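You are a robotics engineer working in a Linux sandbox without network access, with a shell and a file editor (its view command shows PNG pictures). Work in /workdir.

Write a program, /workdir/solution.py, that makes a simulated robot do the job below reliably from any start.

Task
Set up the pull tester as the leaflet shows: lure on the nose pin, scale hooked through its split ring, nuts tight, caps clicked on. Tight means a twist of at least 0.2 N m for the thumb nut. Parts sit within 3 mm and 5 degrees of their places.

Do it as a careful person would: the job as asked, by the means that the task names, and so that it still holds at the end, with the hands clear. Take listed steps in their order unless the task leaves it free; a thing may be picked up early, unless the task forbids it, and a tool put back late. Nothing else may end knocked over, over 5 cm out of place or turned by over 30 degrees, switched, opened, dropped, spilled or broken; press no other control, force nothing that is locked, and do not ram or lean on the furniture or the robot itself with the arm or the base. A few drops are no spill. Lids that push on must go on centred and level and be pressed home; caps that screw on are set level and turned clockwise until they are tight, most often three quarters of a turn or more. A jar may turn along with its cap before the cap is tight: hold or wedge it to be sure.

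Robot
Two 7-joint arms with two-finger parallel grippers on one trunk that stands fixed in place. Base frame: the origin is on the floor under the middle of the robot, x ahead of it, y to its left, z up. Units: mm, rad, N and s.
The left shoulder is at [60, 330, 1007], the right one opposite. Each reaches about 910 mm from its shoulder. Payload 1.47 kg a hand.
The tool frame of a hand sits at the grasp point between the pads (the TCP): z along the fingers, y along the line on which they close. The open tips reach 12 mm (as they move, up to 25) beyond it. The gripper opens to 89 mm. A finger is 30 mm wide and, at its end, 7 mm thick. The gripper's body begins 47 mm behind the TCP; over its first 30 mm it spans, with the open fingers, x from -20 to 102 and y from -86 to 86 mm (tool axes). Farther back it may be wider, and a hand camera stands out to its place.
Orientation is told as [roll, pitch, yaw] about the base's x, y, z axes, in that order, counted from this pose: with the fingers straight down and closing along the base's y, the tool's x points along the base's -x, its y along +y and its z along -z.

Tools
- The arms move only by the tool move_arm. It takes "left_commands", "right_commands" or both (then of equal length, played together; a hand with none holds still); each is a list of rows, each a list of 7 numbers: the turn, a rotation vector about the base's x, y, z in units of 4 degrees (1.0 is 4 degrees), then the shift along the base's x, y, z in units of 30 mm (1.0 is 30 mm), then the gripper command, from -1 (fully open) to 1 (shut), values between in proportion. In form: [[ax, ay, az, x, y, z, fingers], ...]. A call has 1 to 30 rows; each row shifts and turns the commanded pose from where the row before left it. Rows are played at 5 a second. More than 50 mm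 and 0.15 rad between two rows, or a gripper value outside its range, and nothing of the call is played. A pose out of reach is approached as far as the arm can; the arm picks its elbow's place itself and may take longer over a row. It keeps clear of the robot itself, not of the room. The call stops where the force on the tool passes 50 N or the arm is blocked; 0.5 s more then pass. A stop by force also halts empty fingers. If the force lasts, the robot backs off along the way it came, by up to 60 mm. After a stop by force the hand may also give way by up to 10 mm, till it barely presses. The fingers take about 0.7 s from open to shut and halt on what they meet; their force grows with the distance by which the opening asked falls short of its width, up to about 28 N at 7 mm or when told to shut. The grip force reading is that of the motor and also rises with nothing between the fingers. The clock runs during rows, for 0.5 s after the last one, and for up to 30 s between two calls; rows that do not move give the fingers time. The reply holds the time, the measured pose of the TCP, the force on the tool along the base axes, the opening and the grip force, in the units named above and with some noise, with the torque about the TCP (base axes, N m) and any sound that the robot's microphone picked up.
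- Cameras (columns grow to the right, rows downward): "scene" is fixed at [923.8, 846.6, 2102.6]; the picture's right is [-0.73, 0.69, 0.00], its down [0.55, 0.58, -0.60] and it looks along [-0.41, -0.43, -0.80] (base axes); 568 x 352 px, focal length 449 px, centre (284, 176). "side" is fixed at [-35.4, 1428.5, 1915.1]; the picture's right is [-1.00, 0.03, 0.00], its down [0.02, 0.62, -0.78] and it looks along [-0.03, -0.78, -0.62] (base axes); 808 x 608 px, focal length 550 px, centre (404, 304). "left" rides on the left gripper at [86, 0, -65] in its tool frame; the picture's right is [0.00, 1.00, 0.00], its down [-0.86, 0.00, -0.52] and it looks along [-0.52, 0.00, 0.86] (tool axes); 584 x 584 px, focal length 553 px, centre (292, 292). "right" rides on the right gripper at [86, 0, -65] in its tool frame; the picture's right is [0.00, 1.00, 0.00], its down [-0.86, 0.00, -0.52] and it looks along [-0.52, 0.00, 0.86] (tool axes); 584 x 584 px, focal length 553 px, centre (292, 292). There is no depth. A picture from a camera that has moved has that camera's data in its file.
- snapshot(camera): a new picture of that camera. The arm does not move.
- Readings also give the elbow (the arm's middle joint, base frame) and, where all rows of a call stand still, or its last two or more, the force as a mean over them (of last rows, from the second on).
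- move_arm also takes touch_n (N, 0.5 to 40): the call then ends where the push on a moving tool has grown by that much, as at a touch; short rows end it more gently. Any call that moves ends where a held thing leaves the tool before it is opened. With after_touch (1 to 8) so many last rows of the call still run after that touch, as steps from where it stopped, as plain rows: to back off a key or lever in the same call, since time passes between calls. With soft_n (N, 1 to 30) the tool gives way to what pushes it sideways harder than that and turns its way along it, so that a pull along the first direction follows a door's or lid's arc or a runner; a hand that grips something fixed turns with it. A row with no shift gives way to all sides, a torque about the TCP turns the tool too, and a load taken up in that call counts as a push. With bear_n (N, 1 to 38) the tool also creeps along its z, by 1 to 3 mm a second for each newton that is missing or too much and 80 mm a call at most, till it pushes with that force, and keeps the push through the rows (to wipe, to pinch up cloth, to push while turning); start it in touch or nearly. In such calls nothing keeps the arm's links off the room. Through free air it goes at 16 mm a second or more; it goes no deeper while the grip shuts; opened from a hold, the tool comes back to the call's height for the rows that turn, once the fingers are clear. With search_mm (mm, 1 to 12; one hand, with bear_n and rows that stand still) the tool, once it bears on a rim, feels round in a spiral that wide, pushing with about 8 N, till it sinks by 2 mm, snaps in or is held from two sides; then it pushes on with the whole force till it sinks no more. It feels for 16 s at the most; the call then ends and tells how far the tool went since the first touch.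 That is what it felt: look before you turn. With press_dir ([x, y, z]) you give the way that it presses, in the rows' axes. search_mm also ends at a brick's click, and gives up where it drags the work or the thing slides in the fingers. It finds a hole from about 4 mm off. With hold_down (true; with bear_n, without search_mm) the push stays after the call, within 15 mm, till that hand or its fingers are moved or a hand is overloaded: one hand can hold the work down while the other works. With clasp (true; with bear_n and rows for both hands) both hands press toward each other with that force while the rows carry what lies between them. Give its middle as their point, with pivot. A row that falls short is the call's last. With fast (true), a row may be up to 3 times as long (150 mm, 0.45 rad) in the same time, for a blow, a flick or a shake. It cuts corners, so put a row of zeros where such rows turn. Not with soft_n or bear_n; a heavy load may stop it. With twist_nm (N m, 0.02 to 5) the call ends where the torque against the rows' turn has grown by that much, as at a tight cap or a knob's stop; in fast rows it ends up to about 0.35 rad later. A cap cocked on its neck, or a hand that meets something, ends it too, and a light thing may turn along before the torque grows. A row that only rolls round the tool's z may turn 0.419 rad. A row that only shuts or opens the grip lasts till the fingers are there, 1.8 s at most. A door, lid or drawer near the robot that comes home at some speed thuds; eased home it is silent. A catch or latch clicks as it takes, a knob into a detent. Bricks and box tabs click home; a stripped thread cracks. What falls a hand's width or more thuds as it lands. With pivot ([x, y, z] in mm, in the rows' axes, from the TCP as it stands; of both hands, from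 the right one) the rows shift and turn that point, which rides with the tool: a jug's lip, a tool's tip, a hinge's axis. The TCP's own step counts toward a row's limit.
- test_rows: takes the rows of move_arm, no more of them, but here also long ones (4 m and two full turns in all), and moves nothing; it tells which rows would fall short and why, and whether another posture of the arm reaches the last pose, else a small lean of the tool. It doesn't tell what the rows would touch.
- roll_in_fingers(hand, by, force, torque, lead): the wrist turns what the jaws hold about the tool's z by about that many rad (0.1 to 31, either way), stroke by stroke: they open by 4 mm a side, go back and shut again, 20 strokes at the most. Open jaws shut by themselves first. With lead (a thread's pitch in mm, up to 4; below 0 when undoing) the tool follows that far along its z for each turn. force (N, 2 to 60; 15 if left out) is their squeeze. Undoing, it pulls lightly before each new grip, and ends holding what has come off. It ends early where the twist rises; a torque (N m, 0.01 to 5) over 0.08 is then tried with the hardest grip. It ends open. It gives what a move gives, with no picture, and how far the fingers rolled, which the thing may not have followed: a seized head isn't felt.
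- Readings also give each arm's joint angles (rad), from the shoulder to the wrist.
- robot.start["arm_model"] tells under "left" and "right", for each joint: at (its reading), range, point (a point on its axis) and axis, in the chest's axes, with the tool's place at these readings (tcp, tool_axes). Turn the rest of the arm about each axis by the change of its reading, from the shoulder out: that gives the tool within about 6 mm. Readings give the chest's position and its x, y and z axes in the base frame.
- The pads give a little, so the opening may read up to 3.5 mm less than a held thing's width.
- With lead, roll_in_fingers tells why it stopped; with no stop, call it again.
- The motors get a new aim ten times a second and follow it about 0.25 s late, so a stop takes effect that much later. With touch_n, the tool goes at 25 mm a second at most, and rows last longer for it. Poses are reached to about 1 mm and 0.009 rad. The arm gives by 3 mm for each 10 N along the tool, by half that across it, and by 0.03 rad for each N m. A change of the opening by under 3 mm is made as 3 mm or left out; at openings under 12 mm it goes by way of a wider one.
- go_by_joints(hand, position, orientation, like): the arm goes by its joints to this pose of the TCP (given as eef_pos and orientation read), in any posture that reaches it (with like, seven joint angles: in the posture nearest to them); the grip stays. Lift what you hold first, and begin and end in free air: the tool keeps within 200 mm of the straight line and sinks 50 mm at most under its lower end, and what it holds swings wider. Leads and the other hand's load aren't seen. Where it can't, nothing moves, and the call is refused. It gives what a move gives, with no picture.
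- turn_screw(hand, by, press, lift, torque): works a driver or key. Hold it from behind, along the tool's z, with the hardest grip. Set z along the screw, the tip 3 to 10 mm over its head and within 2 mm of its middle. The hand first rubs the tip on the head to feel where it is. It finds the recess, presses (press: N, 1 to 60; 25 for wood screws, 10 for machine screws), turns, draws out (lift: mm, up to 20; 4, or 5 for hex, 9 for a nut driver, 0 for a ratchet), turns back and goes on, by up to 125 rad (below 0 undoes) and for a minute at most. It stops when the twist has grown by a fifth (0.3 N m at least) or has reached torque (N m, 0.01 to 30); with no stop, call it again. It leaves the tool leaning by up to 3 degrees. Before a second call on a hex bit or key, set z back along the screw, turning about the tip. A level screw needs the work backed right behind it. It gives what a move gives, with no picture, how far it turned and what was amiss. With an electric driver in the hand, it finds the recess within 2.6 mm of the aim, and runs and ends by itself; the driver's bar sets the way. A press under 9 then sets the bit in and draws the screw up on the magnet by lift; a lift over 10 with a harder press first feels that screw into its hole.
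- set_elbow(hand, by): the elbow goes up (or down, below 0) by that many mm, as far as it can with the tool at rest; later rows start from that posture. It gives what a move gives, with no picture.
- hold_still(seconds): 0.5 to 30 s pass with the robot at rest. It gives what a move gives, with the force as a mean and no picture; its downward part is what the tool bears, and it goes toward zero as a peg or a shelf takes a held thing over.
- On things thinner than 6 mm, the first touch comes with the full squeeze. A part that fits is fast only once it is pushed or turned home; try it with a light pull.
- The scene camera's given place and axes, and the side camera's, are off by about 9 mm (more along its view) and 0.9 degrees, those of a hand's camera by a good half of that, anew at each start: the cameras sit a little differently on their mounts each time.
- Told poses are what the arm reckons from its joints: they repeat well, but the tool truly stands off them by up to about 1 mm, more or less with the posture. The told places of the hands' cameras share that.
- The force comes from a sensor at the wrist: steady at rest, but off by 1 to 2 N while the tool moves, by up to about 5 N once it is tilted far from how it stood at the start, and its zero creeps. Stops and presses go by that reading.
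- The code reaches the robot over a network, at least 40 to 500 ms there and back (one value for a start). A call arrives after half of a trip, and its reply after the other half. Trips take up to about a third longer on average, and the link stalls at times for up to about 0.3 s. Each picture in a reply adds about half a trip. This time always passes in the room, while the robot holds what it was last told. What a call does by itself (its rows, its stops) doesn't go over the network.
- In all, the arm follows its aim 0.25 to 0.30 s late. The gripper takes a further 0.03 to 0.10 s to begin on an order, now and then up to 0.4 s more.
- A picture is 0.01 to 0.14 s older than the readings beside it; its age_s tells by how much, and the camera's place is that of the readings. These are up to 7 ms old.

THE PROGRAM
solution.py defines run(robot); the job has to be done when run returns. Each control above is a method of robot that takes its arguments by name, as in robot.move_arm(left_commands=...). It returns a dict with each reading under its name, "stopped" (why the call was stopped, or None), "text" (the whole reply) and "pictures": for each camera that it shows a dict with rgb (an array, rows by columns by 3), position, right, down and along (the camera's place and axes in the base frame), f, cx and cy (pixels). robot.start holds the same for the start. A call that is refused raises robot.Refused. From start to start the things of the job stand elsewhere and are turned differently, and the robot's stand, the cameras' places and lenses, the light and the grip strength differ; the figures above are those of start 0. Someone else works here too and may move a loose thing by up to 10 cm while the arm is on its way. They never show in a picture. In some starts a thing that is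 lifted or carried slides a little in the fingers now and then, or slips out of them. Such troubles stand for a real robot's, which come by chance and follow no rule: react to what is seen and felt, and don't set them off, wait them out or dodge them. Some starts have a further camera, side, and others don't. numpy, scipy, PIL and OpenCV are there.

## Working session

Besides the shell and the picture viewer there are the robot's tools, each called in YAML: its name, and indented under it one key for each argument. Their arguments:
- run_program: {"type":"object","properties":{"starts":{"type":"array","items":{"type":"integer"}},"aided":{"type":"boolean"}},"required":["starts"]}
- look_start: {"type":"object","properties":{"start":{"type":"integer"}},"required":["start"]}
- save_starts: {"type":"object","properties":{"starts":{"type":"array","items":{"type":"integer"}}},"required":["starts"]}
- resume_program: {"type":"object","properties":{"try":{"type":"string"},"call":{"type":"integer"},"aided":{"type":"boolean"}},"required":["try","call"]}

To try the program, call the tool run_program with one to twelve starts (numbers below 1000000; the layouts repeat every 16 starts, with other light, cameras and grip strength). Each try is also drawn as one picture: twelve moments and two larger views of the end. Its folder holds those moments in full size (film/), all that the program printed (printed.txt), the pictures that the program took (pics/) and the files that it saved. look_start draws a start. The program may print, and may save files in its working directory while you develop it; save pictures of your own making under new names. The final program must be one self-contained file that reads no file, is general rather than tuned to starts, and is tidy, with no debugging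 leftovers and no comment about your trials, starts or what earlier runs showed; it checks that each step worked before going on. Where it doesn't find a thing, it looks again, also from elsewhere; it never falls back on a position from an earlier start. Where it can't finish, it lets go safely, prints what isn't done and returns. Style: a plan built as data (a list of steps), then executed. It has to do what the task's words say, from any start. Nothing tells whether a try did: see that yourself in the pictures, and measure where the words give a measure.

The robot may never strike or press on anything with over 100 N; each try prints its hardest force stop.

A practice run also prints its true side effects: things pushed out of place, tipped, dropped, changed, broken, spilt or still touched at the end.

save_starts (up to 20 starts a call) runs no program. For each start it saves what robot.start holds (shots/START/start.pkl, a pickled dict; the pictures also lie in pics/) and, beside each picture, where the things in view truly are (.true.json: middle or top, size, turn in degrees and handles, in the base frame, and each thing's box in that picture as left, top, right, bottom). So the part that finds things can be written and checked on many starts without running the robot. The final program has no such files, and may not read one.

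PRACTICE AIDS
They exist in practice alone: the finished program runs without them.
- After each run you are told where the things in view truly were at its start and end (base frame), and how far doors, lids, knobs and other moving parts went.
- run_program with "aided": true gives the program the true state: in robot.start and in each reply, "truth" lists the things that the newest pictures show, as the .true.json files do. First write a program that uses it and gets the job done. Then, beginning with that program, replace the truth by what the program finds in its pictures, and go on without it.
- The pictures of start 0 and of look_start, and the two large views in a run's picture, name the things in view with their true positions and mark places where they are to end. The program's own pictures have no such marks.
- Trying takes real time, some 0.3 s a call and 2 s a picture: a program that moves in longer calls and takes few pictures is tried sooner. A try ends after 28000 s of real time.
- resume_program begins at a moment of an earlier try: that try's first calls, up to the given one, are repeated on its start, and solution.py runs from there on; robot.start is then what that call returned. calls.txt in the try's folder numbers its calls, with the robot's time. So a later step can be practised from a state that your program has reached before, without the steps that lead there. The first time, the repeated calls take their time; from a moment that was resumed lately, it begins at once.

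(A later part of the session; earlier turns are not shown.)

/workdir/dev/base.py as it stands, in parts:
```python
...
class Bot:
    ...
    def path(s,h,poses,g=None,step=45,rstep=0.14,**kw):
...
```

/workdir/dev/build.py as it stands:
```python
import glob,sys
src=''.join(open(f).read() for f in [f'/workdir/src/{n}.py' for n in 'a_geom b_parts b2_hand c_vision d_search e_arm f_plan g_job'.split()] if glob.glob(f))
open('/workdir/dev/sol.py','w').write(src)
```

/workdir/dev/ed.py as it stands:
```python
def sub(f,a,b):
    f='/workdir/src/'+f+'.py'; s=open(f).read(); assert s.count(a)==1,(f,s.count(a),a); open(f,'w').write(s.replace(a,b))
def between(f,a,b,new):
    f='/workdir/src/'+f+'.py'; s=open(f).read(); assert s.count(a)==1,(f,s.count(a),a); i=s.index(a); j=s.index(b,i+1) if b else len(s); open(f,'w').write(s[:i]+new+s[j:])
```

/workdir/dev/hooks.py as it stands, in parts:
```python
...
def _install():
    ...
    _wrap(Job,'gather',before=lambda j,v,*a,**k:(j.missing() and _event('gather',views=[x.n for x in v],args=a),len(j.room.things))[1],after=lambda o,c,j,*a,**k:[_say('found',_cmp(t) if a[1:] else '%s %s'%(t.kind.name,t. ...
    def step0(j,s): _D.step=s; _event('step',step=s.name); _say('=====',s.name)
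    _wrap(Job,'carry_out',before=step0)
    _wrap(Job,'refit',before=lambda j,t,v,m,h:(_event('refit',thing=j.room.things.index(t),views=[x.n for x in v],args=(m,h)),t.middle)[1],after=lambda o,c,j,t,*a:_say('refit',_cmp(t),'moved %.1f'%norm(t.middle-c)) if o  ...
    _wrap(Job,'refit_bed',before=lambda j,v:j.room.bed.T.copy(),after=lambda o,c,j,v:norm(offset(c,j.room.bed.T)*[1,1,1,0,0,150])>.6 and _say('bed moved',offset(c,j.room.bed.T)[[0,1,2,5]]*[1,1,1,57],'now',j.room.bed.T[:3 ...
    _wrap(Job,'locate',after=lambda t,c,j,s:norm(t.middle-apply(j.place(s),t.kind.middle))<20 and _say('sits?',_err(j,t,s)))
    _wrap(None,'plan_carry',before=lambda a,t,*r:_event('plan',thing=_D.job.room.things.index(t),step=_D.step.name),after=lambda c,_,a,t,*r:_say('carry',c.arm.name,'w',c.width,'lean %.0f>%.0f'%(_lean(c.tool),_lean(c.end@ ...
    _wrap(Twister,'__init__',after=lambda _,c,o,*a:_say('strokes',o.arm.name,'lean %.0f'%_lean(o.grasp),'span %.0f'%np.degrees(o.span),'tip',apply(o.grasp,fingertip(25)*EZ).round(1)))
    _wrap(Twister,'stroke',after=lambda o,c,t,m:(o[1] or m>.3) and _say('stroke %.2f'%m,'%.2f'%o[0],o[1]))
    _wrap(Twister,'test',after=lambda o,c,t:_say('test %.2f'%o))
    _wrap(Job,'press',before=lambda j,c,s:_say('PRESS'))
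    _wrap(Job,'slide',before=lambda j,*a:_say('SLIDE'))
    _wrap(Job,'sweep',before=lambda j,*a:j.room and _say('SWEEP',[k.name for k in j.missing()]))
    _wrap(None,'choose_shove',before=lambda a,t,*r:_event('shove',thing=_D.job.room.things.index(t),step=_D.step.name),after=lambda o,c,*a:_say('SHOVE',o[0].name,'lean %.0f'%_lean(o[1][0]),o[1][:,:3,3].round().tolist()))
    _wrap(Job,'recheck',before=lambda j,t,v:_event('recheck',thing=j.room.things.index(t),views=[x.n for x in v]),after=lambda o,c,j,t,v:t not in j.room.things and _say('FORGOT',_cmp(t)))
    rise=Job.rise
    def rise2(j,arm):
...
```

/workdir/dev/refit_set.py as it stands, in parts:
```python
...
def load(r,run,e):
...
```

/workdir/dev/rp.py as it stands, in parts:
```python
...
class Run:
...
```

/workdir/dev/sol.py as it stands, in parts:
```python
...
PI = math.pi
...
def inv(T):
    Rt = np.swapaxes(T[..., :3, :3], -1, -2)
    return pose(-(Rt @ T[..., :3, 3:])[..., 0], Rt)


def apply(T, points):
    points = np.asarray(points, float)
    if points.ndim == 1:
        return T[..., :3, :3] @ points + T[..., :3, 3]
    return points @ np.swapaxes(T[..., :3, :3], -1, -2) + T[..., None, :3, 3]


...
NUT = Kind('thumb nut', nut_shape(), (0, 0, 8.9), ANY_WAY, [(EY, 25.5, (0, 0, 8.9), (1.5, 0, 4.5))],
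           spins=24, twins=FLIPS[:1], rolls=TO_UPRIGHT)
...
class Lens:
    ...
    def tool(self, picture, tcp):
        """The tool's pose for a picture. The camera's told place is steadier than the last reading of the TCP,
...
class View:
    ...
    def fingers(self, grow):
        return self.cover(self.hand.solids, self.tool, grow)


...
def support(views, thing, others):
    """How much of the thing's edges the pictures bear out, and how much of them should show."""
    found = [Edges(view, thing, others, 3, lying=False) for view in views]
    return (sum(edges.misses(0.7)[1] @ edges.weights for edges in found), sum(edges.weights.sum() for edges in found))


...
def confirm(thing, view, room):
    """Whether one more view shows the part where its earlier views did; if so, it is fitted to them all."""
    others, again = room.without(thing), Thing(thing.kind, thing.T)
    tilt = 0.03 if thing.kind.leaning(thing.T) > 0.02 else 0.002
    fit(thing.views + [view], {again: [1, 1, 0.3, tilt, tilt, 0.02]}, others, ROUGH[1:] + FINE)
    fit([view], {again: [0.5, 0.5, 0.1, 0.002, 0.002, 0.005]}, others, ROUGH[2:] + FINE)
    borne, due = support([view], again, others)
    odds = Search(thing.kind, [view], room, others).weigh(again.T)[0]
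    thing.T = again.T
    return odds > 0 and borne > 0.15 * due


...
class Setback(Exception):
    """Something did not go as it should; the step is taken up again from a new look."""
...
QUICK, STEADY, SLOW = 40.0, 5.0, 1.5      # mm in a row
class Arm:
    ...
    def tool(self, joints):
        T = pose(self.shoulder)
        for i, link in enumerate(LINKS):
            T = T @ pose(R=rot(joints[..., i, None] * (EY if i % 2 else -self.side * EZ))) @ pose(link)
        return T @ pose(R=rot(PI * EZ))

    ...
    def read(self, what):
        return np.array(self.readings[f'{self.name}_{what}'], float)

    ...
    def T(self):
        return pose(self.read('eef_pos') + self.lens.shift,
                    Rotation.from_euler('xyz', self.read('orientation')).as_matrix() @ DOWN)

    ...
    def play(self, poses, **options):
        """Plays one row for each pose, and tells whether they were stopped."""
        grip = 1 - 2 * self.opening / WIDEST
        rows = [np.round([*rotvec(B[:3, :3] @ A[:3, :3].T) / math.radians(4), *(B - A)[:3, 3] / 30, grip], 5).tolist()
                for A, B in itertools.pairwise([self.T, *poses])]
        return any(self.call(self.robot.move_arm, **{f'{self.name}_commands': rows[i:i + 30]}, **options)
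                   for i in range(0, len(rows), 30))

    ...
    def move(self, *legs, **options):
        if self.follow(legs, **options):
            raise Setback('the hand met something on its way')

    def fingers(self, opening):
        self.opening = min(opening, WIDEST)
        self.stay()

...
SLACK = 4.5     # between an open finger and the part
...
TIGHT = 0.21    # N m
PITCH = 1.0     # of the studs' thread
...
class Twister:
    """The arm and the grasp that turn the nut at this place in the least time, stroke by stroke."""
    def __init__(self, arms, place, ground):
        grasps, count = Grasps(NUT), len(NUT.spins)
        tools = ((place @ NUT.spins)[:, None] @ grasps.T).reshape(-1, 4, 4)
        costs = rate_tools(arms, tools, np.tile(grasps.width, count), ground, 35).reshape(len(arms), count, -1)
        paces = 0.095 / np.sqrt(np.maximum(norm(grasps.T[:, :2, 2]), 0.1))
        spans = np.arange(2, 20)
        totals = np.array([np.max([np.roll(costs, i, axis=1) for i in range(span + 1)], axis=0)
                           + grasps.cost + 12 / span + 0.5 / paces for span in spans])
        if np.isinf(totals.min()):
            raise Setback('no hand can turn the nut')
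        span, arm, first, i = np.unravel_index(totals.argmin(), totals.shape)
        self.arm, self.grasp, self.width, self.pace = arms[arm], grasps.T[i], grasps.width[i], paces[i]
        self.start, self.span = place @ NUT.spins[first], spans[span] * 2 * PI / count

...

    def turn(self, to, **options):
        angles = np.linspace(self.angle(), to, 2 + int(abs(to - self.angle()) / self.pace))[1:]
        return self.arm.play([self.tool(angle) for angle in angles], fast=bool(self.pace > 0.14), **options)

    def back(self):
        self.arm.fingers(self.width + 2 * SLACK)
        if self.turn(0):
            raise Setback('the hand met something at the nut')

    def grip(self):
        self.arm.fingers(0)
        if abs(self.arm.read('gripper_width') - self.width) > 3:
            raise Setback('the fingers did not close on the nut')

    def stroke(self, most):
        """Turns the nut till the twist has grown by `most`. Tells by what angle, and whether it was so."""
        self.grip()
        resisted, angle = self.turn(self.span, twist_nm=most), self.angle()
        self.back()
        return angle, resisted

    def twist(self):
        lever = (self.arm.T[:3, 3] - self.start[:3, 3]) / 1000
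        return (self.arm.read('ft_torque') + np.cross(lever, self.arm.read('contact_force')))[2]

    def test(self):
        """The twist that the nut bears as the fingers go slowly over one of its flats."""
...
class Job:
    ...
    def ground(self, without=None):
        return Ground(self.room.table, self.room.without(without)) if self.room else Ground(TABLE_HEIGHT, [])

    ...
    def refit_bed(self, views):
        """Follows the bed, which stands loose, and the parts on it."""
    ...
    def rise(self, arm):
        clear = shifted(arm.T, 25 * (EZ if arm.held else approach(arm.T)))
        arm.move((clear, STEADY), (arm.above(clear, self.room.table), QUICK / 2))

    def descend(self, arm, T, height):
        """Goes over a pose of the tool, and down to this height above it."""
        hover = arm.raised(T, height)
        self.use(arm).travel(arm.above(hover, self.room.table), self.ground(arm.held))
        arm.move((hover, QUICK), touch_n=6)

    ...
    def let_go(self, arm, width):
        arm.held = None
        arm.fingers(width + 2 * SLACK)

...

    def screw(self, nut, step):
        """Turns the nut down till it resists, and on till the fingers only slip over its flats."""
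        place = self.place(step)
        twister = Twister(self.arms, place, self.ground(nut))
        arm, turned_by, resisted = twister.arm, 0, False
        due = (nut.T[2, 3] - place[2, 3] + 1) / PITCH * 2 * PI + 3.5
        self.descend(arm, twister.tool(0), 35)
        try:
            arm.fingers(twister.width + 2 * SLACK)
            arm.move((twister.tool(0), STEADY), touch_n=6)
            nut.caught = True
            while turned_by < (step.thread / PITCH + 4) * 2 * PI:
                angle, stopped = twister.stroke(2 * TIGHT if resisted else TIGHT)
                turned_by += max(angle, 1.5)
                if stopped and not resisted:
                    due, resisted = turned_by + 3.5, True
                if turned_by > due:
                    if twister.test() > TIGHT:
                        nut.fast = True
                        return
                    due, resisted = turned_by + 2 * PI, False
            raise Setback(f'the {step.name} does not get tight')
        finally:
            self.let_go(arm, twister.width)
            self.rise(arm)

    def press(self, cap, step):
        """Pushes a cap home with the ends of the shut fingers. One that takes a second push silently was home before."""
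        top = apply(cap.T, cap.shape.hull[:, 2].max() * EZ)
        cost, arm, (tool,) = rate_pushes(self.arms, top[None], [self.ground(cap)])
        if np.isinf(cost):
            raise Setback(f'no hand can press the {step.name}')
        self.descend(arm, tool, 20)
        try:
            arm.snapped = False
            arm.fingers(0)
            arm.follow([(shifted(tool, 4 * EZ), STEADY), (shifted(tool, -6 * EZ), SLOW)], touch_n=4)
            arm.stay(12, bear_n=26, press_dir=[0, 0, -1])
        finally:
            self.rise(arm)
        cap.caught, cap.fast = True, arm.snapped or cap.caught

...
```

```bash
cd /workdir; cat dev/rp.py dev/x dev/ed.py; grep -n "" runs/014_start39/mylog.txt | sed -n 30,110p | cut -c1-190
```

```text
"""offline replay helpers"""
from off import *
import sol,mk,glob
exec(open('/workdir/dev/hooks.py').read().split('def _event')[0])
class Run:
    def __init__(s,run,upto=10**9):
        if isinstance(run,int): run=os.path.basename(glob.glob('/workdir/runs/%03d_*'%run)[0])
        s.V={}; s.E=[]
        for e in mk.events(run):
            if e['what']=='view':
                s.V[e['n']]=e
                if e['n']>upto: break
            else: s.E.append(e)
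        if 'tool' not in next(iter(s.V.values())):
            for k,l in zip(('left','right'),s.E[-1]['state']['lens']):
                b=np.array(l[3]); W=[s.V[n] for n in sorted(s.V) if s.V[n]['arm']==k]
                R=np.array([np.stack([w['pic'][x] for x in('right','down','along')],1)@CAMERA[:3,:3].T for w in W])
                A=np.concatenate([R,np.tile(np.eye(3),(len(R),1,1))],2); x=np.linalg.lstsq(A[:len(b)].reshape(-1,6),b.ravel(),rcond=None)[0]
                for w,r,a in zip(W,R,A): u,_,vt=np.linalg.svd(r); w['tool']=pose(w['pic']['position']-r@CAMERA[:3,3]-a@x,u@vt)
    def ev(s,what,n,i=0): return [e for e in s.E if e['what']==what and e['state']['n']==n][i]
    def job(s,e):
        class R: Refused=KeyError; start={'chest position':np.array([0,0,1006.9])}
        j=Job(R); _restore(j,e['state']); _D.truth=e['truth']; s.j=j; return j
    def view(s,n,j=None):
        e=s.V[n]; j=j or s.j; rgb=cv2.imdecode(e['png'],1)
        v=View(dict(e['pic'],rgb=rgb),j.arms[e['arm']=='right'].lens,e['tool'],e['w']); v.rgb=rgb; v.n=n; v.truth=e['truth']; return v
    def load(s,what,n,i=0):
        e=s.ev(what,n,i); j=s.job(e); V=[s.view(k) for k in e.get('views',[])]
        return e,j,V,(j.room.things[e['thing']] if 'thing' in e else None)
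cmp=_cmp; D=_D
def show(ims,f='/tmp/o.png',cols=3):
    while len(ims)%cols and len(ims)>cols: ims=ims+[ims[0]*0]
    cv2.imwrite(f,np.vstack([np.hstack(ims[i:i+cols]) for i in range(0,len(ims),cols)]))
def recal(run,upto=10**9):
    """run with the current calibration; returns r, redo"""
    import t9
    r=Run(run,upto); f='/tmp/cal_%s.pkl'%run
    if not os.path.exists(f):
        j,_,_=t9.survey(r,False); pickle.dump(([a.lens for a in j.arms],j.room.table),open(f,'wb'))
    lens,table=pickle.load(open(f,'rb'))
    def redo(what,n,i=0):
        e=r.ev(what,n,i); j=r.job(e)
        for a,l in zip(j.arms,lens): a.lens=l
        j.room.bed.T[2,3]=table+24; j.room.board.T[2,3]=table+10; j.room.table=table
        V=[r.view(k) for k in e['views']]; j.refit_bed(V); D.truth=list({(t['name'],tuple(t['centre'])):t for v in V for t in v.truth}.values())
        return e,j,V,j.room.things[e['thing']]
    return r,redo
#!/bin/bash
# x [timeout] < script
cd /workdir/dev; f=$(mktemp /tmp/xXXXX.py); (echo "import sys; sys.path.insert(0,'/workdir/dev')"; echo "from rp import *"; cat) > $f; timeout ${1:-500} python3 $f; rm $f
def sub(f,a,b):
    f='/workdir/src/'+f+'.py'; s=open(f).read(); assert s.count(a)==1,(f,s.count(a),a); open(f,'w').write(s.replace(a,b))
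def between(f,a,b,new):
    f='/workdir/src/'+f+'.py'; s=open(f).read(); assert s.count(a)==1,(f,s.count(a),a); i=s.index(a); j=s.index(b,i+1) if b else len(s); open(f,'w').write(s[:i]+new+s[j:])
30:118 215s 66c  refit lure at [705.1 146.2 785.2] tilt 0.3 /0 err [-0.9  0.2  0.2] dyaw 0 moved 0.6
31:118 215s 66c  sits? off [ 0.3 -1.  -0.1] [-0.   0.3  0.4]
32:118 215s 66c  ===== bridge
33:124 223s 68c  refit bridge at [585.8 185.  763. ] tilt 0.0 /0 err [-0.2 -0.   0. ] dyaw 0 moved 0.5
34:124 223s 70c  carry left w 21.8 lean -0>-0 tip [ 0.   0.  21.2] last
35:136 245s 72c  load slid [ 0.1 -0.2  0.1] [-0.3 -0.2  0.2] off [ 0.   0.4 46. ] [ 0.1  0.1 -0.2]
36:140 252s 72c  load slid [-0.1  0.   0.1] [-0.1  0.  -0. ] off [ 0.8  0.4 -0.4] [-0.1 -0.2 -0.2]
37:149 264s 75c  refit bridge at [705.5 150.2 789.5] tilt 0.2 /0 err [0.5 0.2 0.5] dyaw 0 moved 0.6
38:149 264s 75c  sits? off [0.6 0.4 0. ] [-0.2  0.   0. ]
39:149 264s 75c  ===== far nut
40:156 273s 77c  refit thumb nut at [509.1 117.7 746.7] tilt 0.0 /0 err [ 0.1 -0.3 -0.3] dyaw 0 moved 0.5
41:156 273s 79c  carry left w 25.5 lean -10>-10 tip [5.4 0.  7. ] last
42:169 300s 80c  load slid [ 0.1 -0.2  0.3] [-0.2  0.   0. ] off [ 0.8  0.9 20.5] [ 0.4 -0.1  0. ]
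43:173 305s 81c  load slid [-0.4 -0.1  0.3] [ 0.1  0.1 -0. ] off [0.5 0.2 5.7] [ 0.1  0.  -0. ]
44:182 318s 84c  refit thumb nut at [737.4 149.5 815. ] tilt 0.5 /0 err [ 0.4 -0.5  0. ] dyaw 0 moved 0.4
45:182 318s 84c  sits? off [ 0.2 -0.   5.9] [-0.  -0.5 -0. ]
46:182 318s 85c  strokes left lean 0 span 270 tip [-10.    0.    5.9]
47:224 419s 86c  stroke 0.21 0.49 True
48:228 428s 86c  stroke 0.42 2.80 True
49:229 429s 86c  SETBACK the fingers did not close on the nut
50:238 442s 89c  bed moved [ 2.77 -1.    0.26 -0.01] now [708.13  41.45 764.41]
51:238 442s 90c  refit thumb nut at [741.2 169.9 809.4] tilt 1.0 /0 err [-0.8 -0.1  0.4] dyaw 0 moved 21.6
52:238 442s 92c  carry left w 25.5 lean 11>10 tip [0.5 0.  6.1] last
53:246 458s 92c    > stopped in row 6 (left hand): the held thing left the tool; the commanded pose is now the measured one
54:246 458s 92c  SETBACK the thumb nut slipped out of the fingers
55:255 469s 94c  bed moved [ 0.27  0.25 -0.02  0.64] now [708.4   41.7  764.38]
56:255 469s 95c  refit thumb nut at [738.9 170.2 809.1] tilt 1.4 /0 err [-0.1 -0.8  0.1] dyaw 0 moved 41.9
57:255 469s 96c  carry left w 25.5 lean 11>10 tip [0.5 0.  6.1] last
58:263 484s 97c    > stopped in row 7 (left hand): the held thing left the tool; the commanded pose is now the measured one
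59:263 484s 97c  SETBACK the thumb nut slipped out of the fingers
60:272 494s 99c  bed moved [-2.49  0.1  -0.03  0.39] now [705.91  41.77 764.35]
61:272 494s 100c  refit thumb nut at [735.4 171.  809.3] tilt 1.6 /0 err [ 0.4 -1.   0.3] dyaw 0 moved 43.8
62:272 494s 101c  carry left w 25.5 lean -12>-10 tip [-0.5  0.   6.1] last
63:276 504s 102c  confirm True [-0.5  0.5 -0.5]
64:280 511s 102c    > stopped in row 7 (left hand): the held thing left the tool; the commanded pose is now the measured one
65:280 511s 102c  SETBACK the thumb nut slipped out of the fingers
66:289 522s 104c  bed moved [-2.35  0.68  0.01 -0.07] now [703.55  42.4  764.36]
67:289 522s 108c  refit thumb nut at [731.4 172.7 809.4] tilt 1.7 /0 err [-0.6  0.7  0.4] dyaw 0 moved 46.7
68:295 532s 110c  refit thumb nut at [731.4 172.6 809.8] tilt 1.1 /0 err [-0.6  0.6  0.8] dyaw 0 moved 0.4
69:295 532s 111c  carry left w 25.5 lean 10>10 tip [-0.5  0.   6.1] last
70:299 542s 112c  confirm True [ 0.7 -0.3 -0.5]
71:303 549s 112c    > stopped in row 6 (left hand): the held thing left the tool; the commanded pose is now the measured one
72:303 549s 112c  SETBACK the thumb nut slipped out of the fingers
73:312 560s 114c  bed moved [-0.8   0.24 -0.15  1.5 ] now [702.63  42.69 764.28]
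74:312 560s 115c  refit thumb nut at [728.4 172.6 808.8] tilt 1.2 /0 err [ 0.4 -0.4 -0.2] dyaw 0 moved 41.6
75:312 560s 116c  carry left w 25.5 lean -11>-10 tip [-4.4  0.   5.3] last
76:320 577s 117c    > stopped in row 7 (left hand): the held thing left the tool; the commanded pose is now the measured one
77:320 577s 117c  SETBACK the thumb nut slipped out of the fingers
78:329 587s 119c  bed moved [-3.02  0.12  0.11 -0.99] now [699.61  42.66 764.4 ]
79:329 587s 123c  refit thumb nut at [725.6 169.8 802.2] tilt 18.0 /0 err [ 1.6 -4.2 -6.8] dyaw 0 BAD moved 49.6
80:335 598s 128c  refit thumb nut at [725.4 170.9 803.3] tilt 7.7 /0 err [ 1.4 -3.1 -5.7] dyaw 0 BAD moved 1.4
81:335 598s 129c  carry left w 25.5 lean -5>-10 tip [10.3  0.   7.9] last
82:341 615s 130c  SETBACK the fingers did not get round the thumb nut
83:350 625s 132c  bed moved [-1.7  -0.08 -0.11  1.19] now [698.07  42.6  764.29]
84:350 625s 136c  refit thumb nut at [723.8 173.7 809.1] tilt 1.1 /0 err [-0.2 -0.3  0.1] dyaw 0 moved 6.7
85:350 625s 137c  carry left w 25.5 lean 9>10 tip [-10.3   0.    7.9] last
86:358 644s 137c    > stopped in row 7 (left hand): the held thing left the tool; the commanded pose is now the measured one
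87:358 644s 137c  SETBACK the thumb nut slipped out of the fingers
88:367 655s 145c  refit thumb nut at [716.9 170.6 801.4] tilt 13.9 /0 err [-3.1 -4.4 -7.6] dyaw 0 BAD moved 52.4
89:373 667s 147c  bed moved [ 0.2   0.56 -0.19  0.79] now [697.95  43.65 764.12]
90:373 667s 153c  refit thumb nut at [719.2 171.8 803.4] tilt 3.5 /0 err [-0.8 -3.2 -5.6] dyaw 0 BAD moved 3.1
91:373 667s 154c  carry left w 25.5 lean -13>-10 tip [4.4 0.  5.3] last
92:379 685s 155c  SETBACK the fingers did not get round the thumb nut
93:388 695s 158c  bed moved [-1.02  0.41  0.    0.71] now [696.9   44.   764.12]
94:388 695s 162c  refit thumb nut at [719.1 175.  809.3] tilt 0.9 /0 err [-0.9  0.   0.3] dyaw 0 moved 6.9
95:388 695s 163c  carry left w 25.5 lean 9>10 tip [-5.4  0.   7. ] last
96:396 714s 164c    > stopped in row 6 (left hand): the held thing left the tool; the commanded pose is now the measured one
97:396 714s 164c  SETBACK the thumb nut slipped out of the fingers
98:405 725s 166c  bed moved [-0.63 -0.02  0.07 -0.06] now [696.27  43.93 764.2 ]
99:405 725s 170c  refit thumb nut at [714.9 171.9 803. ] tilt 11.6 /0 err [-2.1 -3.1 -6. ] dyaw 0 BAD moved 41.9
100:405 725s 171c  carry left w 25.5 lean -19>-10 tip [-4.9  0.   7.7] last
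101:409 736s 172c  confirm True [-1.3 -0.2 -0.8]
102:413 743s 172c  SETBACK the fingers did not close on the thumb nut
103:422 755s 175c  bed moved [-2.19 -0.35  0.04 -0.62] now [694.12  43.42 764.23]
104:422 755s 180c  refit thumb nut at [718.6 171.4 802.9] tilt 11.2 /0 err [ 1.6 -3.6 -6.1] dyaw 0 BAD moved 4.0
105:422 755s 182c  carry left w 25.5 lean 2>-10 tip [-0.1  0.   8.6] last
106:427 770s 183c  confirm True [-0.6  0.  -0.9]
107:431 779s 183c    > stops so far: 1 / stopped in row 7 (left hand): the arm was blocked; the commanded pose is now the measured one
108:431 779s 183c  SETBACK the hand met something on its way
109:432 782s 183c    > stops so far: 2 / stopped in row 7 (left hand): the arm was blocked; the commanded pose is now the measured one
110:432 782s 183c  SETBACK the hand met something on its way
```

```bash
cd /workdir; awk '$1>=212 && $1<=232' runs/014_start39/mycalls.txt | cut -c1-260; grep -h "strokes\|stroke \|test " runs/014_start3[3-6]/mylog.txt runs/014_start4*/mylog.txt | cut -c1-120
```

```text
212 394.4 mo l n16  [742.4, 140.4, 832.8] [-0.002, 0.002, -1.042] F[-0.1, 0.6, 0.3] M[-0.09, -0.02, 0.0] w34.0 0.0 
213 395.4 mo l n1  [742.1, 140.9, 832.4] [-0.003, 0.003, -1.042] F[-0.2, 0.3, 0.3] M[-0.08, 0.07, -0.01] w26.0 28.2 
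214 399.3 mo l n16 {'twist_nm': 0.21} [745.6, 154.0, 832.0] [0.005, 0.002, 0.52] F[-0.9, 1.1, 0.4] M[-0.07, 0.0, -0.05] w26.0 27.8 
215 400.4 mo l n1  [745.5, 154.1, 833.3] [0.005, 0.0, 0.522] F[-0.1, 0.3, 0.3] M[-0.04, -0.02, -0.02] w34.9 0.0 
216 404.2 mo l n16  [742.5, 140.2, 831.9] [-0.002, -0.002, -1.035] F[0.2, 0.2, 0.3] M[-0.03, 0.03, -0.01] w34.9 0.0 
217 405.5 mo l n1  [742.3, 140.0, 832.2] [-0.001, -0.002, -1.045] F[-0.4, 0.3, 0.4] M[-0.1, 0.01, 0.01] w24.8 27.7 
218 409.3 mo l n16 {'twist_nm': 0.21} [746.3, 154.4, 831.9] [0.002, 0.0, 0.537] F[1.7, 0.6, 0.2] M[-0.03, -0.03, 0.06] w24.8 28.0 
219 410.4 mo l n1  [746.2, 154.5, 834.0] [-0.002, 0.007, 0.527] F[-0.1, 0.8, 0.5] M[-0.12, 0.0, -0.01] w34.0 0.1 
220 414.2 mo l n16  [742.2, 141.1, 831.6] [-0.003, 0.0, -1.04] F[0.0, 0.8, -0.1] M[-0.12, 0.0, -0.02] w34.0 0.2 
221 415.3 mo l n1  [742.1, 140.8, 831.8] [-0.004, 0.0, -1.044] F[-0.2, 0.7, 0.7] M[-0.12, 0.06, -0.02] w26.0 27.9 
222 416.5 mo l n16 {'twist_nm': 0.21} [737.3, 139.1, 831.8] [0.004, -0.003, -1.538] F[0.5, 1.5, -0.1] M[-0.15, 0.13, -0.17] w24.8 27.8 stopped in row 3 (left hand): the torque grew by the amount asked; the commanded pose is now the measured one
223 417.6 mo l n1  [737.3, 139.0, 831.9] [0.01, 0.002, -1.527] F[-0.1, 1.0, 0.3] M[-0.14, -0.01, 0.0] w34.0 0.0 
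224 418.6 mo l n2  [742.1, 139.8, 833.1] [-0.001, -0.002, -1.047] F[-0.2, 0.4, 0.2] M[-0.07, -0.01, -0.01] w34.0 0.0 
225 419.7 mo l n1  [742.4, 140.1, 833.3] [-0.002, -0.001, -1.049] F[1.3, 0.7, 0.4] M[-0.09, 0.02, 0.03] w25.6 27.3 
226 423.9 mo l n16 {'twist_nm': 0.42} [724.3, 156.3, 832.5] [0.003, -0.018, 2.438] F[-2.3, 1.4, 1.9] M[-0.07, 0.03, 0.0] w0.0 21.6 stopped in row 10 (left hand): the held thing left the tool; the commanded pose is now the measured one
227 425.2 mo l n1  [721.3, 153.1, 828.5] [0.012, -0.026, 2.433] F[-7.3, -1.2, -1.5] M[-0.1, 0.21, -0.05] w34.9 0.1 
228 427.8 mo l n10  [746.2, 133.3, 837.9] [-0.016, -0.003, -1.049] F[3.5, -10.9, -1.5] M[-0.39, -0.04, -0.19] w34.4 0.0 
229 429.1 mo l n1  [747.3, 141.7, 838.4] [-0.006, 0.003, -1.038] F[2.2, -1.1, 1.2] M[-0.16, -0.02, -0.03] w0.0 20.3 
230 430.3 mo l n1  [746.5, 144.0, 836.6] [-0.009, 0.012, -1.039] F[0.9, 0.3, 0.6] M[-0.14, -0.03, -0.02] w35.3 0.0 
231 432.8 mo l n8  [737.3, 146.1, 880.2] [-0.01, 0.012, -1.039] F[0.1, 0.4, 0.1] M[-0.06, 0.03, 0.0] w34.9 0.1 
232 434.4 mo l n1  [737.4, 146.0, 880.4] [-0.01, 0.012, -1.039] F[0.1, 0.6, 0.4] M[-0.09, 0.02, -0.01] w88.8 0.2 
178 323s 96c  strokes left lean 20 span 90 tip [5.6 0.  8. ]
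283 535s 97c  stroke 0.21 0.40 True
287 544s 97c  stroke 0.42 1.57 False
291 553s 97c  stroke 0.42 1.57 False
295 562s 97c  stroke 0.42 1.57 False
310 578s 97c  test 0.35
399 723s 127c  strokes left lean 0 span 270 tip [0.  0.  2.4]
440 829s 128c  stroke 0.21 0.81 True
444 842s 128c  stroke 0.42 4.70 False
459 859s 128c  test 0.33
286 595s 157c  strokes left lean 10 span 105 tip [4.4 0.  5.3]
375 772s 158c  stroke 0.21 1.38 True
379 781s 158c  stroke 0.42 1.84 False
383 789s 158c  stroke 0.42 1.83 False
398 806s 158c  test 0.32
440 879s 176c  strokes left lean 0 span 270 tip [0.  0.  2.4]
481 988s 177c  stroke 0.21 0.35 True
485 1000s 177c  stroke 0.42 4.71 False
500 1017s 177c  test 0.29
213 371s 103c  strokes left lean 20 span 90 tip [-5.6  0.   8. ]
318 575s 104c  stroke 0.21 0.27 True
322 583s 104c  stroke 0.42 1.57 False
326 592s 104c  stroke 0.42 1.57 False
330 600s 104c  stroke 0.42 1.58 False
345 616s 104c  test 0.28
385 677s 118c  strokes left lean 0 span 285 tip [0.  0.  2.4]
422 773s 119c  stroke 0.21 3.08 True
426 788s 119c  stroke 0.42 4.97 False
441 804s 119c  test 0.31
181 370s 85c  strokes left lean 0 span 285 tip [0.  0.  2.4]
218 476s 86c  stroke 0.21 3.22 True
222 490s 86c  stroke 0.42 4.97 False
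237 510s 86c  test 0.23
278 579s 96c  strokes left lean 0 span 270 tip [-5.   0.   2.4]
320 689s 97c  stroke 0.21 0.43 True
324 702s 97c  stroke 0.42 4.71 False
339 721s 97c  test 0.27
216 418s 100c  strokes left lean 0 span 135 tip [5.  0.  2.4]
289 557s 101c  stroke 0.21 0.88 True
293 564s 101c  stroke 0.42 2.35 False
297 572s 101c  stroke 0.42 2.35 False
312 588s 101c  test 0.29
356 670s 113c  strokes left lean 0 span 270 tip [0.  0.  2.4]
398 775s 113c  stroke 0.21 0.64 True
402 789s 113c  stroke 0.42 4.70 False
417 807s 114c  test 0.27
236 500s 121c  strokes left lean 0 span 285 tip [0.  0.  2.4]
273 615s 122c  stroke 0.21 3.12 True
277 629s 122c  stroke 0.42 4.98 False
292 651s 122c  test 0.23
357 788s 150c  strokes left lean 0 span 270 tip [0.  0.  2.4]
398 902s 151c  stroke 0.21 0.62 True
402 916s 151c  stroke 0.42 4.70 False
417 937s 151c  test 0.29
```

```bash
cd /workdir/dev; cat > /tmp/e1.py <<'EOF'
import sys; sys.path.insert(0,'/workdir/dev')
from ed import *
sub('d_search',"return odds > 0 and borne > 0.15 * due","return borne > due * (0.15 if odds > 0 else 0.42)")
sub('f_plan',"+ grasps.cost + 12 / span + 0.5 / paces for span in spans])","+ grip + 12 / span + 0.5 / paces for span in spans])")
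sub('f_plan',"        spans = np.arange(2, 20)\n","""        off_centre = np.abs(apply(inv(grasps.T), NUT.middle)[:, 0])     # a nut near the pads' edge works its way out
        grip, spans = grasps.cost + (off_centre / 6) ** 2, np.arange(2, 20)
""")
between('f_plan',"    def turn(self, to, **options):","    def twist(self):",'''    def turn(self, to, **options):
        angles = np.linspace(self.angle(), to, 2 + int(abs(to - self.angle()) / self.pace))[1:]
        return self.arm.play([self.tool(angle) for angle in angles], fast=bool(self.pace > 0.14), **options)

    def check_grip(self):
        if abs(self.arm.read('gripper_width') - self.width) > 3:
            raise Setback('the nut is not between the fingers')

    def grip(self):
        self.arm.fingers(0)
        self.check_grip()

    def back(self):
        self.check_grip()
        self.arm.fingers(self.width + 2 * SLACK)
        if self.turn(0):
            raise Setback('the hand met something at the nut')

    def stroke(self, by, most):
        """Turns the nut by that angle or till the twist has grown by `most`. Tells how far, and whether it resisted."""
        self.grip()
        resisted, angle = self.turn(min(by, self.span), twist_nm=most), self.angle()
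        self.back()
        return angle, resisted

''')
between('g_job',"    def screw(self, nut, step):","    def press(self",'''    def screw(self, nut, step):
        """Turns the nut down till it resists or should be down, pulls it tight, and measures the twist it bears."""
        place = self.place(step)
        twister = Twister(self.arms, place, self.ground(nut))
        arm, turned_by = twister.arm, 0
        due = (nut.T[2, 3] - place[2, 3] + 1) / PITCH * 2 * PI
        self.descend(arm, twister.tool(0), 35)
        try:
            arm.fingers(twister.width + 2 * SLACK)
            arm.move((twister.tool(0), STEADY), touch_n=6)
            nut.caught = True
            while turned_by < (step.thread / PITCH + 4) * 2 * PI:
                angle, resisted = twister.stroke(twister.span, TIGHT)
                turned_by += max(angle, 1.5)
                if resisted or turned_by > due:
                    twister.stroke(1.6, 2 * TIGHT)
                    if twister.test() > TIGHT:
                        nut.fast = True
                        return
                    due = turned_by + 2 * PI
            raise Setback(f'the {step.name} does not get tight')
        finally:
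            self.let_go(arm, twister.width)
            self.rise(arm)

''')
EOF
python3 /tmp/e1.py; sed -i "s/_wrap(Twister,'stroke',after=lambda o,c,t,m:/_wrap(Twister,'stroke',after=lambda o,c,t,b,m:/" hooks.py; python3 build.py; cat tw_set.py | head -30; awk '$1>=218 && $1<=240' ../runs/014_start36/mycalls.txt | cut -c1-200;  awk '$1>=270 && $1<=293' ../runs/014_start46/mycalls.txt | cut -c1-200
```

```text
from refit_set import *
RUNS=[os.path.basename(p) for p in sorted(glob.glob('/workdir/runs/01[34]_*'))]
def truth_of(t):
    h=t.shape.hull; c=apply(t.T,(h.max(0)+h.min(0))/2); L=[x for x in D.truth if NAMES.get(x['name']) is t.kind]
    return min(L,key=lambda x:norm(c-x['centre'])) if L else None, c
def one(run):
    r=Run(run); out=[]
    for i,e in enumerate(r.E):
        if e['what']!='refit' or e['state']['things'][e['thing']][0]!='post': continue
        j,V=load(r,run,e); t=j.room.things[e['thing']]
        if not j.refit(t,V,*e['args']): continue
        x,c=truth_of(t)
        if x is None or norm(c-x['centre'])>3: continue
        O=j.room.without(t); H=[]
        for tw in [np.eye(4)]+POST.twins:
            a=Thing(POST,t.T@tw); E=[Edges(v,a,O,3,lying=False) for v in V]
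            H.append(dict(T=a.T,ok='BAD' not in cmp(a),E=[(q.points,q.weights,q.misses(.7)[1],q.misses(1.0)[1],q.places,q.strengths) for q in E]))
        out.append(dict(run=run,n=e['state']['n'],i=i,H=H,tilt=x['tilt'],yaw=x['yaw'],z=c[2]))
    return out
if __name__=='__main__':
    with mp.Pool(2) as p: R=sum(p.map(one,RUNS,1),[])
    pickle.dump(R,open('/tmp/tw.pkl','wb')); print(len(R))
218 476.4 mo l n11  [737.7, 199.4, 828.6] [0.0, -0.005, -0.785] F[0.3, 0.1, -0.1] M[-0.01, 0.04, 0.0] w34.8 0.0 
219 477.7 mo l n1  [737.4, 199.6, 828.6] [-0.002, -0.003, -0.791] F[-0.4, -0.3, -0.1] M[0.0, 0.02, -0.04] w25.2 24.7 
220 484.8 mo l n17 {'twist_nm': 0.42} [737.1, 200.2, 828.7] [0.001, 0.0, 0.525] F[-0.8, 0.3, -0.3] M[0.02, 0.01, 0.03] w25.6 24.8 
221 486.1 mo l n1  [737.1, 200.2, 828.7] [0.001, 0.0, 0.525] F[0.0, 0.0, -0.4] M[-0.01, 0.0, 0.0] w34.4 0.0 
222 490.3 mo l n17  [737.3, 200.3, 829.0] [0.0, 0.0, -0.782] F[0.1, 0.3, -0.2] M[-0.04, 0.01, 0.0] w34.4 0.1 
223 491.4 mo l n1  [737.3, 200.1, 829.1] [0.0, 0.0, -0.787] F[0.0, -0.1, -0.3] M[0.01, 0.0, 0.0] w34.4 0.1 
224 492.5 mo l n1  [737.3, 200.1, 829.0] [-0.001, 0.0, -0.787] F[0.0, -0.1, -0.2] M[0.0, -0.02, 0.0] w34.4 0.1 
225 493.5 mo l n1  [737.3, 200.1, 829.0] [-0.001, 0.0, -0.787] F[0.0, -0.1, -0.2] M[0.0, 0.0, -0.01] w34.4 0.1 
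226 494.8 mo l n1  [737.1, 199.9, 829.0] [-0.001, 0.0, -0.787] F[-0.6, -0.4, 0.0] M[0.01, 0.02, -0.02] w25.2 25.0 
227 495.9 mo l n1  [737.1, 200.0, 828.9] [-0.002, 0.0, -0.859] F[0.3, -0.2, -0.2] M[-0.01, 0.03, 0.06] w24.8 24.7 
228 497.0 mo l n1  [737.2, 199.7, 828.8] [0.0, 0.002, -0.939] F[-2.0, -0.2, -0.2] M[0.02, -0.01, 0.23] w24.8 24.8 
229 498.8 mo l n1  [737.1, 199.7, 828.7] [0.0, 0.004, -1.027] F[1.2, -0.6, -2.6] M[0.05, 0.03, 0.17] w25.2 24.9 
230 499.9 mo l n1  [737.1, 199.8, 828.9] [0.0, -0.007, -1.094] F[-1.3, -1.9, -4.5] M[0.0, 0.06, 0.22] w25.6 25.0 
231 500.9 mo l n1  [736.9, 200.0, 829.1] [0.002, 0.007, -1.178] F[-2.0, -1.8, -4.3] M[-0.04, 0.07, 0.18] w25.9 24.7 
232 502.1 mo l n1  [737.3, 199.6, 828.9] [0.0, -0.004, -1.255] F[-2.5, -1.9, -4.8] M[-0.03, -0.03, 0.1] w25.9 25.4 
233 503.2 mo l n1  [737.1, 199.9, 829.0] [-0.003, 0.002, -1.328] F[-4.1, -1.4, -3.9] M[-0.05, 0.11, 0.09] w25.6 25.0 
234 504.4 mo l n1  [737.1, 199.5, 829.3] [0.002, -0.002, -1.412] F[-1.4, -2.2, -5.1] M[-0.05, 0.05, 0.04] w25.6 24.7 
235 505.4 mo l n1  [737.2, 200.3, 829.4] [-0.005, -0.002, -1.487] F[-3.5, -2.0, -4.1] M[-0.03, 0.11, -0.03] w25.2 24.8 
236 508.4 mo l n1  [737.4, 200.2, 829.2] [0.009, -0.002, -1.489] F[-0.1, -0.2, -0.1] M[0.03, -0.02, 0.0] w34.0 0.1 
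237 509.8 mo l n3  [738.2, 200.6, 830.9] [-0.009, -0.002, -0.784] F[-0.1, -0.2, -0.2] M[0.03, -0.03, 0.0] w34.0 0.0 
238 510.9 mo l n1  [738.2, 200.8, 830.9] [-0.007, -0.001, -0.787] F[-0.1, -0.1, -0.2] M[0.02, -0.03, 0.01] w34.0 0.1 
239 513.4 mo l n8  [737.7, 200.3, 880.1] [-0.007, -0.001, -0.787] F[0.0, -0.2, -0.1] M[0.03, 0.0, 0.0] w34.0 0.0 
240 515.1 mo l n1  [737.9, 200.2, 880.4] [-0.007, -0.001, -0.787] F[0.0, -0.3, -0.4] M[0.04, -0.01, 0.0] w88.3 0.1 
270 606.8 mo l n1  [737.3, 149.3, 832.1] [0.002, 0.0, -1.052] F[0.0, 0.3, -0.1] M[-0.04, 0.01, 0.01] w25.1 27.3 
271 610.2 mo l n17 {'twist_nm': 0.21} [736.8, 150.6, 831.2] [0.0, 0.0, 2.119] F[1.1, 0.0, -0.2] M[0.03, 0.11, -0.17] w24.8 28.0 stopped in row 12 (left hand): the torque grew by the amount asked; the 
272 611.5 mo l n1  [736.8, 150.6, 831.2] [0.0, 0.0, 2.121] F[0.6, 0.1, -0.3] M[-0.01, 0.08, 0.0] w34.0 0.1 
273 614.8 mo l n11  [737.1, 150.3, 828.9] [-0.002, -0.002, -1.04] F[0.4, -0.1, -0.2] M[0.04, 0.05, 0.0] w34.0 0.1 
274 616.2 mo l n1  [737.1, 150.2, 829.2] [-0.004, -0.002, -1.044] F[-0.7, -0.2, 0.7] M[0.07, 0.11, 0.0] w24.8 27.7 
275 623.0 mo l n17 {'twist_nm': 0.42} [737.2, 150.1, 828.7] [0.007, -0.002, 0.257] F[-2.0, 2.2, -0.1] M[0.02, 0.04, -0.04] w25.1 27.6 
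276 624.4 mo l n1  [737.7, 149.5, 828.9] [0.007, -0.002, 0.265] F[0.1, 0.2, -0.1] M[-0.03, 0.0, 0.0] w34.0 0.1 
277 628.8 mo l n17  [736.7, 150.8, 828.1] [-0.002, 0.004, -1.051] F[0.1, 0.2, -0.1] M[-0.02, 0.02, 0.01] w34.0 0.1 
278 630.0 mo l n1  [737.0, 150.4, 828.8] [-0.002, 0.004, -1.051] F[0.1, 0.0, -0.1] M[0.01, 0.01, 0.0] w34.0 0.0 
279 631.1 mo l n1  [737.0, 150.4, 828.8] [-0.002, 0.002, -1.051] F[0.1, 0.0, -0.3] M[0.01, 0.0, 0.0] w34.0 0.0 
280 632.3 mo l n1  [737.0, 150.4, 828.9] [-0.002, 0.002, -1.051] F[0.1, 0.2, -0.3] M[-0.02, 0.01, 0.0] w34.0 0.0 
281 633.9 mo l n1  [736.9, 150.3, 828.9] [-0.002, 0.002, -1.053] F[-0.9, 0.1, 0.3] M[0.05, 0.04, -0.04] w24.8 28.0 
282 636.1 mo l n1  [737.0, 150.2, 828.8] [-0.002, 0.006, -1.115] F[-1.1, 2.6, 0.4] M[0.01, -0.05, 0.21] w24.8 27.8 
283 637.3 mo l n1  [737.3, 149.5, 828.7] [0.0, -0.001, -1.21] F[-0.7, 2.6, -0.3] M[0.06, -0.08, 0.18] w25.7 28.0 
284 638.6 mo l n1  [737.4, 149.0, 828.7] [0.0, -0.001, -1.277] F[2.0, 0.3, -0.6] M[-0.02, 0.08, 0.25] w25.7 27.4 
285 639.7 mo l n1  [737.1, 149.9, 828.7] [-0.002, -0.002, -1.363] F[0.6, -0.6, -2.4] M[0.01, -0.01, 0.18] w26.1 27.9 
286 640.9 mo l n1  [737.1, 150.3, 828.9] [-0.002, 0.0, -1.435] F[-0.5, 0.3, -3.1] M[0.0, -0.04, 0.14] w26.1 28.0 
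287 642.1 mo l n1  [737.0, 150.1, 829.0] [0.005, 0.0, -1.519] F[0.6, -0.3, -5.9] M[-0.02, 0.0, 0.08] w25.7 28.0 
288 643.3 mo l n1  [737.2, 149.9, 829.1] [-0.008, 0.0, -1.593] F[-3.0, 0.1, -5.5] M[0.04, 0.01, 0.03] w25.7 28.7 
289 644.7 mo l n1  [737.0, 149.0, 829.2] [0.002, 0.002, -1.672] F[-2.2, -0.6, -3.9] M[-0.06, 0.23, -0.01] w24.8 27.9 
290 645.9 mo l n1  [737.0, 149.8, 829.1] [0.002, -0.009, -1.74] F[-2.5, -1.8, -4.8] M[-0.08, 0.06, 0.21] w24.8 28.1 
291 648.9 mo l n1  [737.0, 150.8, 829.3] [0.002, -0.009, -1.742] F[0.5, 0.5, 0.0] M[-0.07, 0.05, 0.01] w34.6 0.0 
292 651.3 mo l n3  [737.7, 150.9, 831.7] [0.005, 0.007, -1.054] F[0.3, 0.1, -0.3] M[0.0, 0.04, 0.0] w34.6 0.0 
293 653.3 mo l n1  [737.7, 151.0, 831.5] [0.005, 0.007, -1.054] F[0.2, 0.2, -0.1] M[-0.01, 0.02, 0.0] w34.6 0.1 
```

```bash
cd /workdir/dev; cat refit_set.py; ./x 560 <<'EOF'
from refit_set import *
import multiprocessing as mp
def one(run):
    r=Run(run); out=[]
    for e in r.E:
        if e['what']!='hand': continue
        j,V=load(r,run,e); t=j.room.things[e['thing']]
        j.refit_bed(V)
        b,d=support(V,j.room.bed,j.room.things)
        out.append((run,e['state']['n'],e['step'],round(d),round(b/max(d,1),2)))
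    return out
runs=[os.path.basename(p) for p in sorted(glob.glob('/workdir/runs/014_*'))]
R=sum([one(x) for x in runs],[])
R.sort(key=lambda x:x[4])
print(len(R)); 
for x in R[:25]: print(x)
print(np.percentile([x[3] for x in R],[0,5,25,50,75,100]))
EOF
```

```text
from rp import *
import multiprocessing as mp
def load(r,run,e):
    j=r.job(e); f='/tmp/cal_%s.pkl'%run
    if os.path.exists(f) and run.startswith('013'):
        lens,table=pickle.load(open(f,'rb'))
        for a,l in zip(j.arms,lens): a.lens=l
        dz=table-j.room.table
        for t in j.room.things: t.T[2,3]+=dz
        j.room.table=table
    V=[r.view(n) for n in e['views']]
    D.truth=list({(t['name'],tuple(t['centre'])):t for v in V for t in v.truth}.values())
    return j,V
def one(run,kinds=None,upto=10**9):
    r=Run(run,upto); out=[]; last=None
    for e in r.E:
        if e['what']!='refit': continue
        first=e['state']['n']!=last; last=e['state']['n']
        if kinds and e['state']['things'][e['thing']][0] not in kinds: continue
        j,V=load(r,run,e); t=j.room.things[e['thing']]; m,h=e['args']
        there=[x for x in D.truth if NAMES.get(x['name']) is t.kind and np.abs(x['centre']-m)[:2].max()<h[0]]
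        ok=j.refit(t,V,m,h); s=cmp(t) if ok else 'LOST '+t.kind.name+' '+str(m.round()); f=j.found
        bad=('BAD' in s) or (not ok and there)
        out.append((run,last,first,t.kind.name,bool(bad),s,f and (f.odds,f.borne,f.through,f.afloat),bool(there)))
    return out
def main(runs,kinds=None,all=False):
    with mp.Pool(2) as p: R=sum(p.starmap(one,[(r,kinds,520 if r=='014_start39' else 10**9) for r in runs],1),[])
    pickle.dump(R,open('/tmp/refits.pkl','wb'))
    for run,n,first,k,bad,s,q,there in R:
        if bad or all: print(run[:3],run[9:],n,'*' if first else ' ',s,q and np.round(q,2))
    print(len(R),'cases',sum(x[4] for x in R if x[2]),'bad of the first',sum(x[4] for x in R if not x[2]),'bad of the others')
R13=['013_start%d'%i for i in (8,14,5,12,0,11)]
R14=['014_start%d'%i for i in (46,36,35,33,34,41,39,13)]
257
('014_start34', 212, 'bridge', 0, np.float64(0.0))
('014_start34', 594, 'scale', 0, np.float64(0.0))
('014_start35', 589, 'pivot cap', 0, np.float64(0.0))
('014_start35', 666, 'pivot cap', 0, np.float64(0.0))
('014_start39', 1172, 'scale', 0, np.float64(0.0))
('014_start39', 1202, 'lever', 125, np.float64(0.03))
('014_start39', 982, 'lever', 98, np.float64(0.07))
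('014_start39', 986, 'lever', 108, np.float64(0.07))
('014_start39', 990, 'lever', 74, np.float64(0.07))
('014_start39', 1206, 'lever', 107, np.float64(0.07))
('014_start39', 977, 'lever', 125, np.float64(0.08))
('014_start39', 1148, 'scale', 119, np.float64(0.1))
('014_start39', 984, 'lever', 88, np.float64(0.11))
('014_start39', 1021, 'pivot cap', 76, np.float64(0.11))
('014_start39', 1160, 'scale', 117, np.float64(0.12))
('014_start39', 1017, 'pivot cap', 160, np.float64(0.14))
('014_start39', 1154, 'scale', 102, np.float64(0.16))
('014_start39', 1166, 'scale', 102, np.float64(0.16))
('014_start39', 1150, 'scale', 80, np.float64(0.21))
('014_start39', 1162, 'scale', 86, np.float64(0.21))
('014_start35', 530, 'pivot cap', 13, np.float64(0.22))
('014_start39', 1144, 'scale', 98, np.float64(0.22))
('014_start35', 640, 'pivot cap', 8, np.float64(0.23))
('014_start39', 1156, 'scale', 90, np.float64(0.23))
('014_start46', 812, 'peg cap', 53, np.float64(0.37))
[  0.   16.2  82.  114.  151.  536. ]
```

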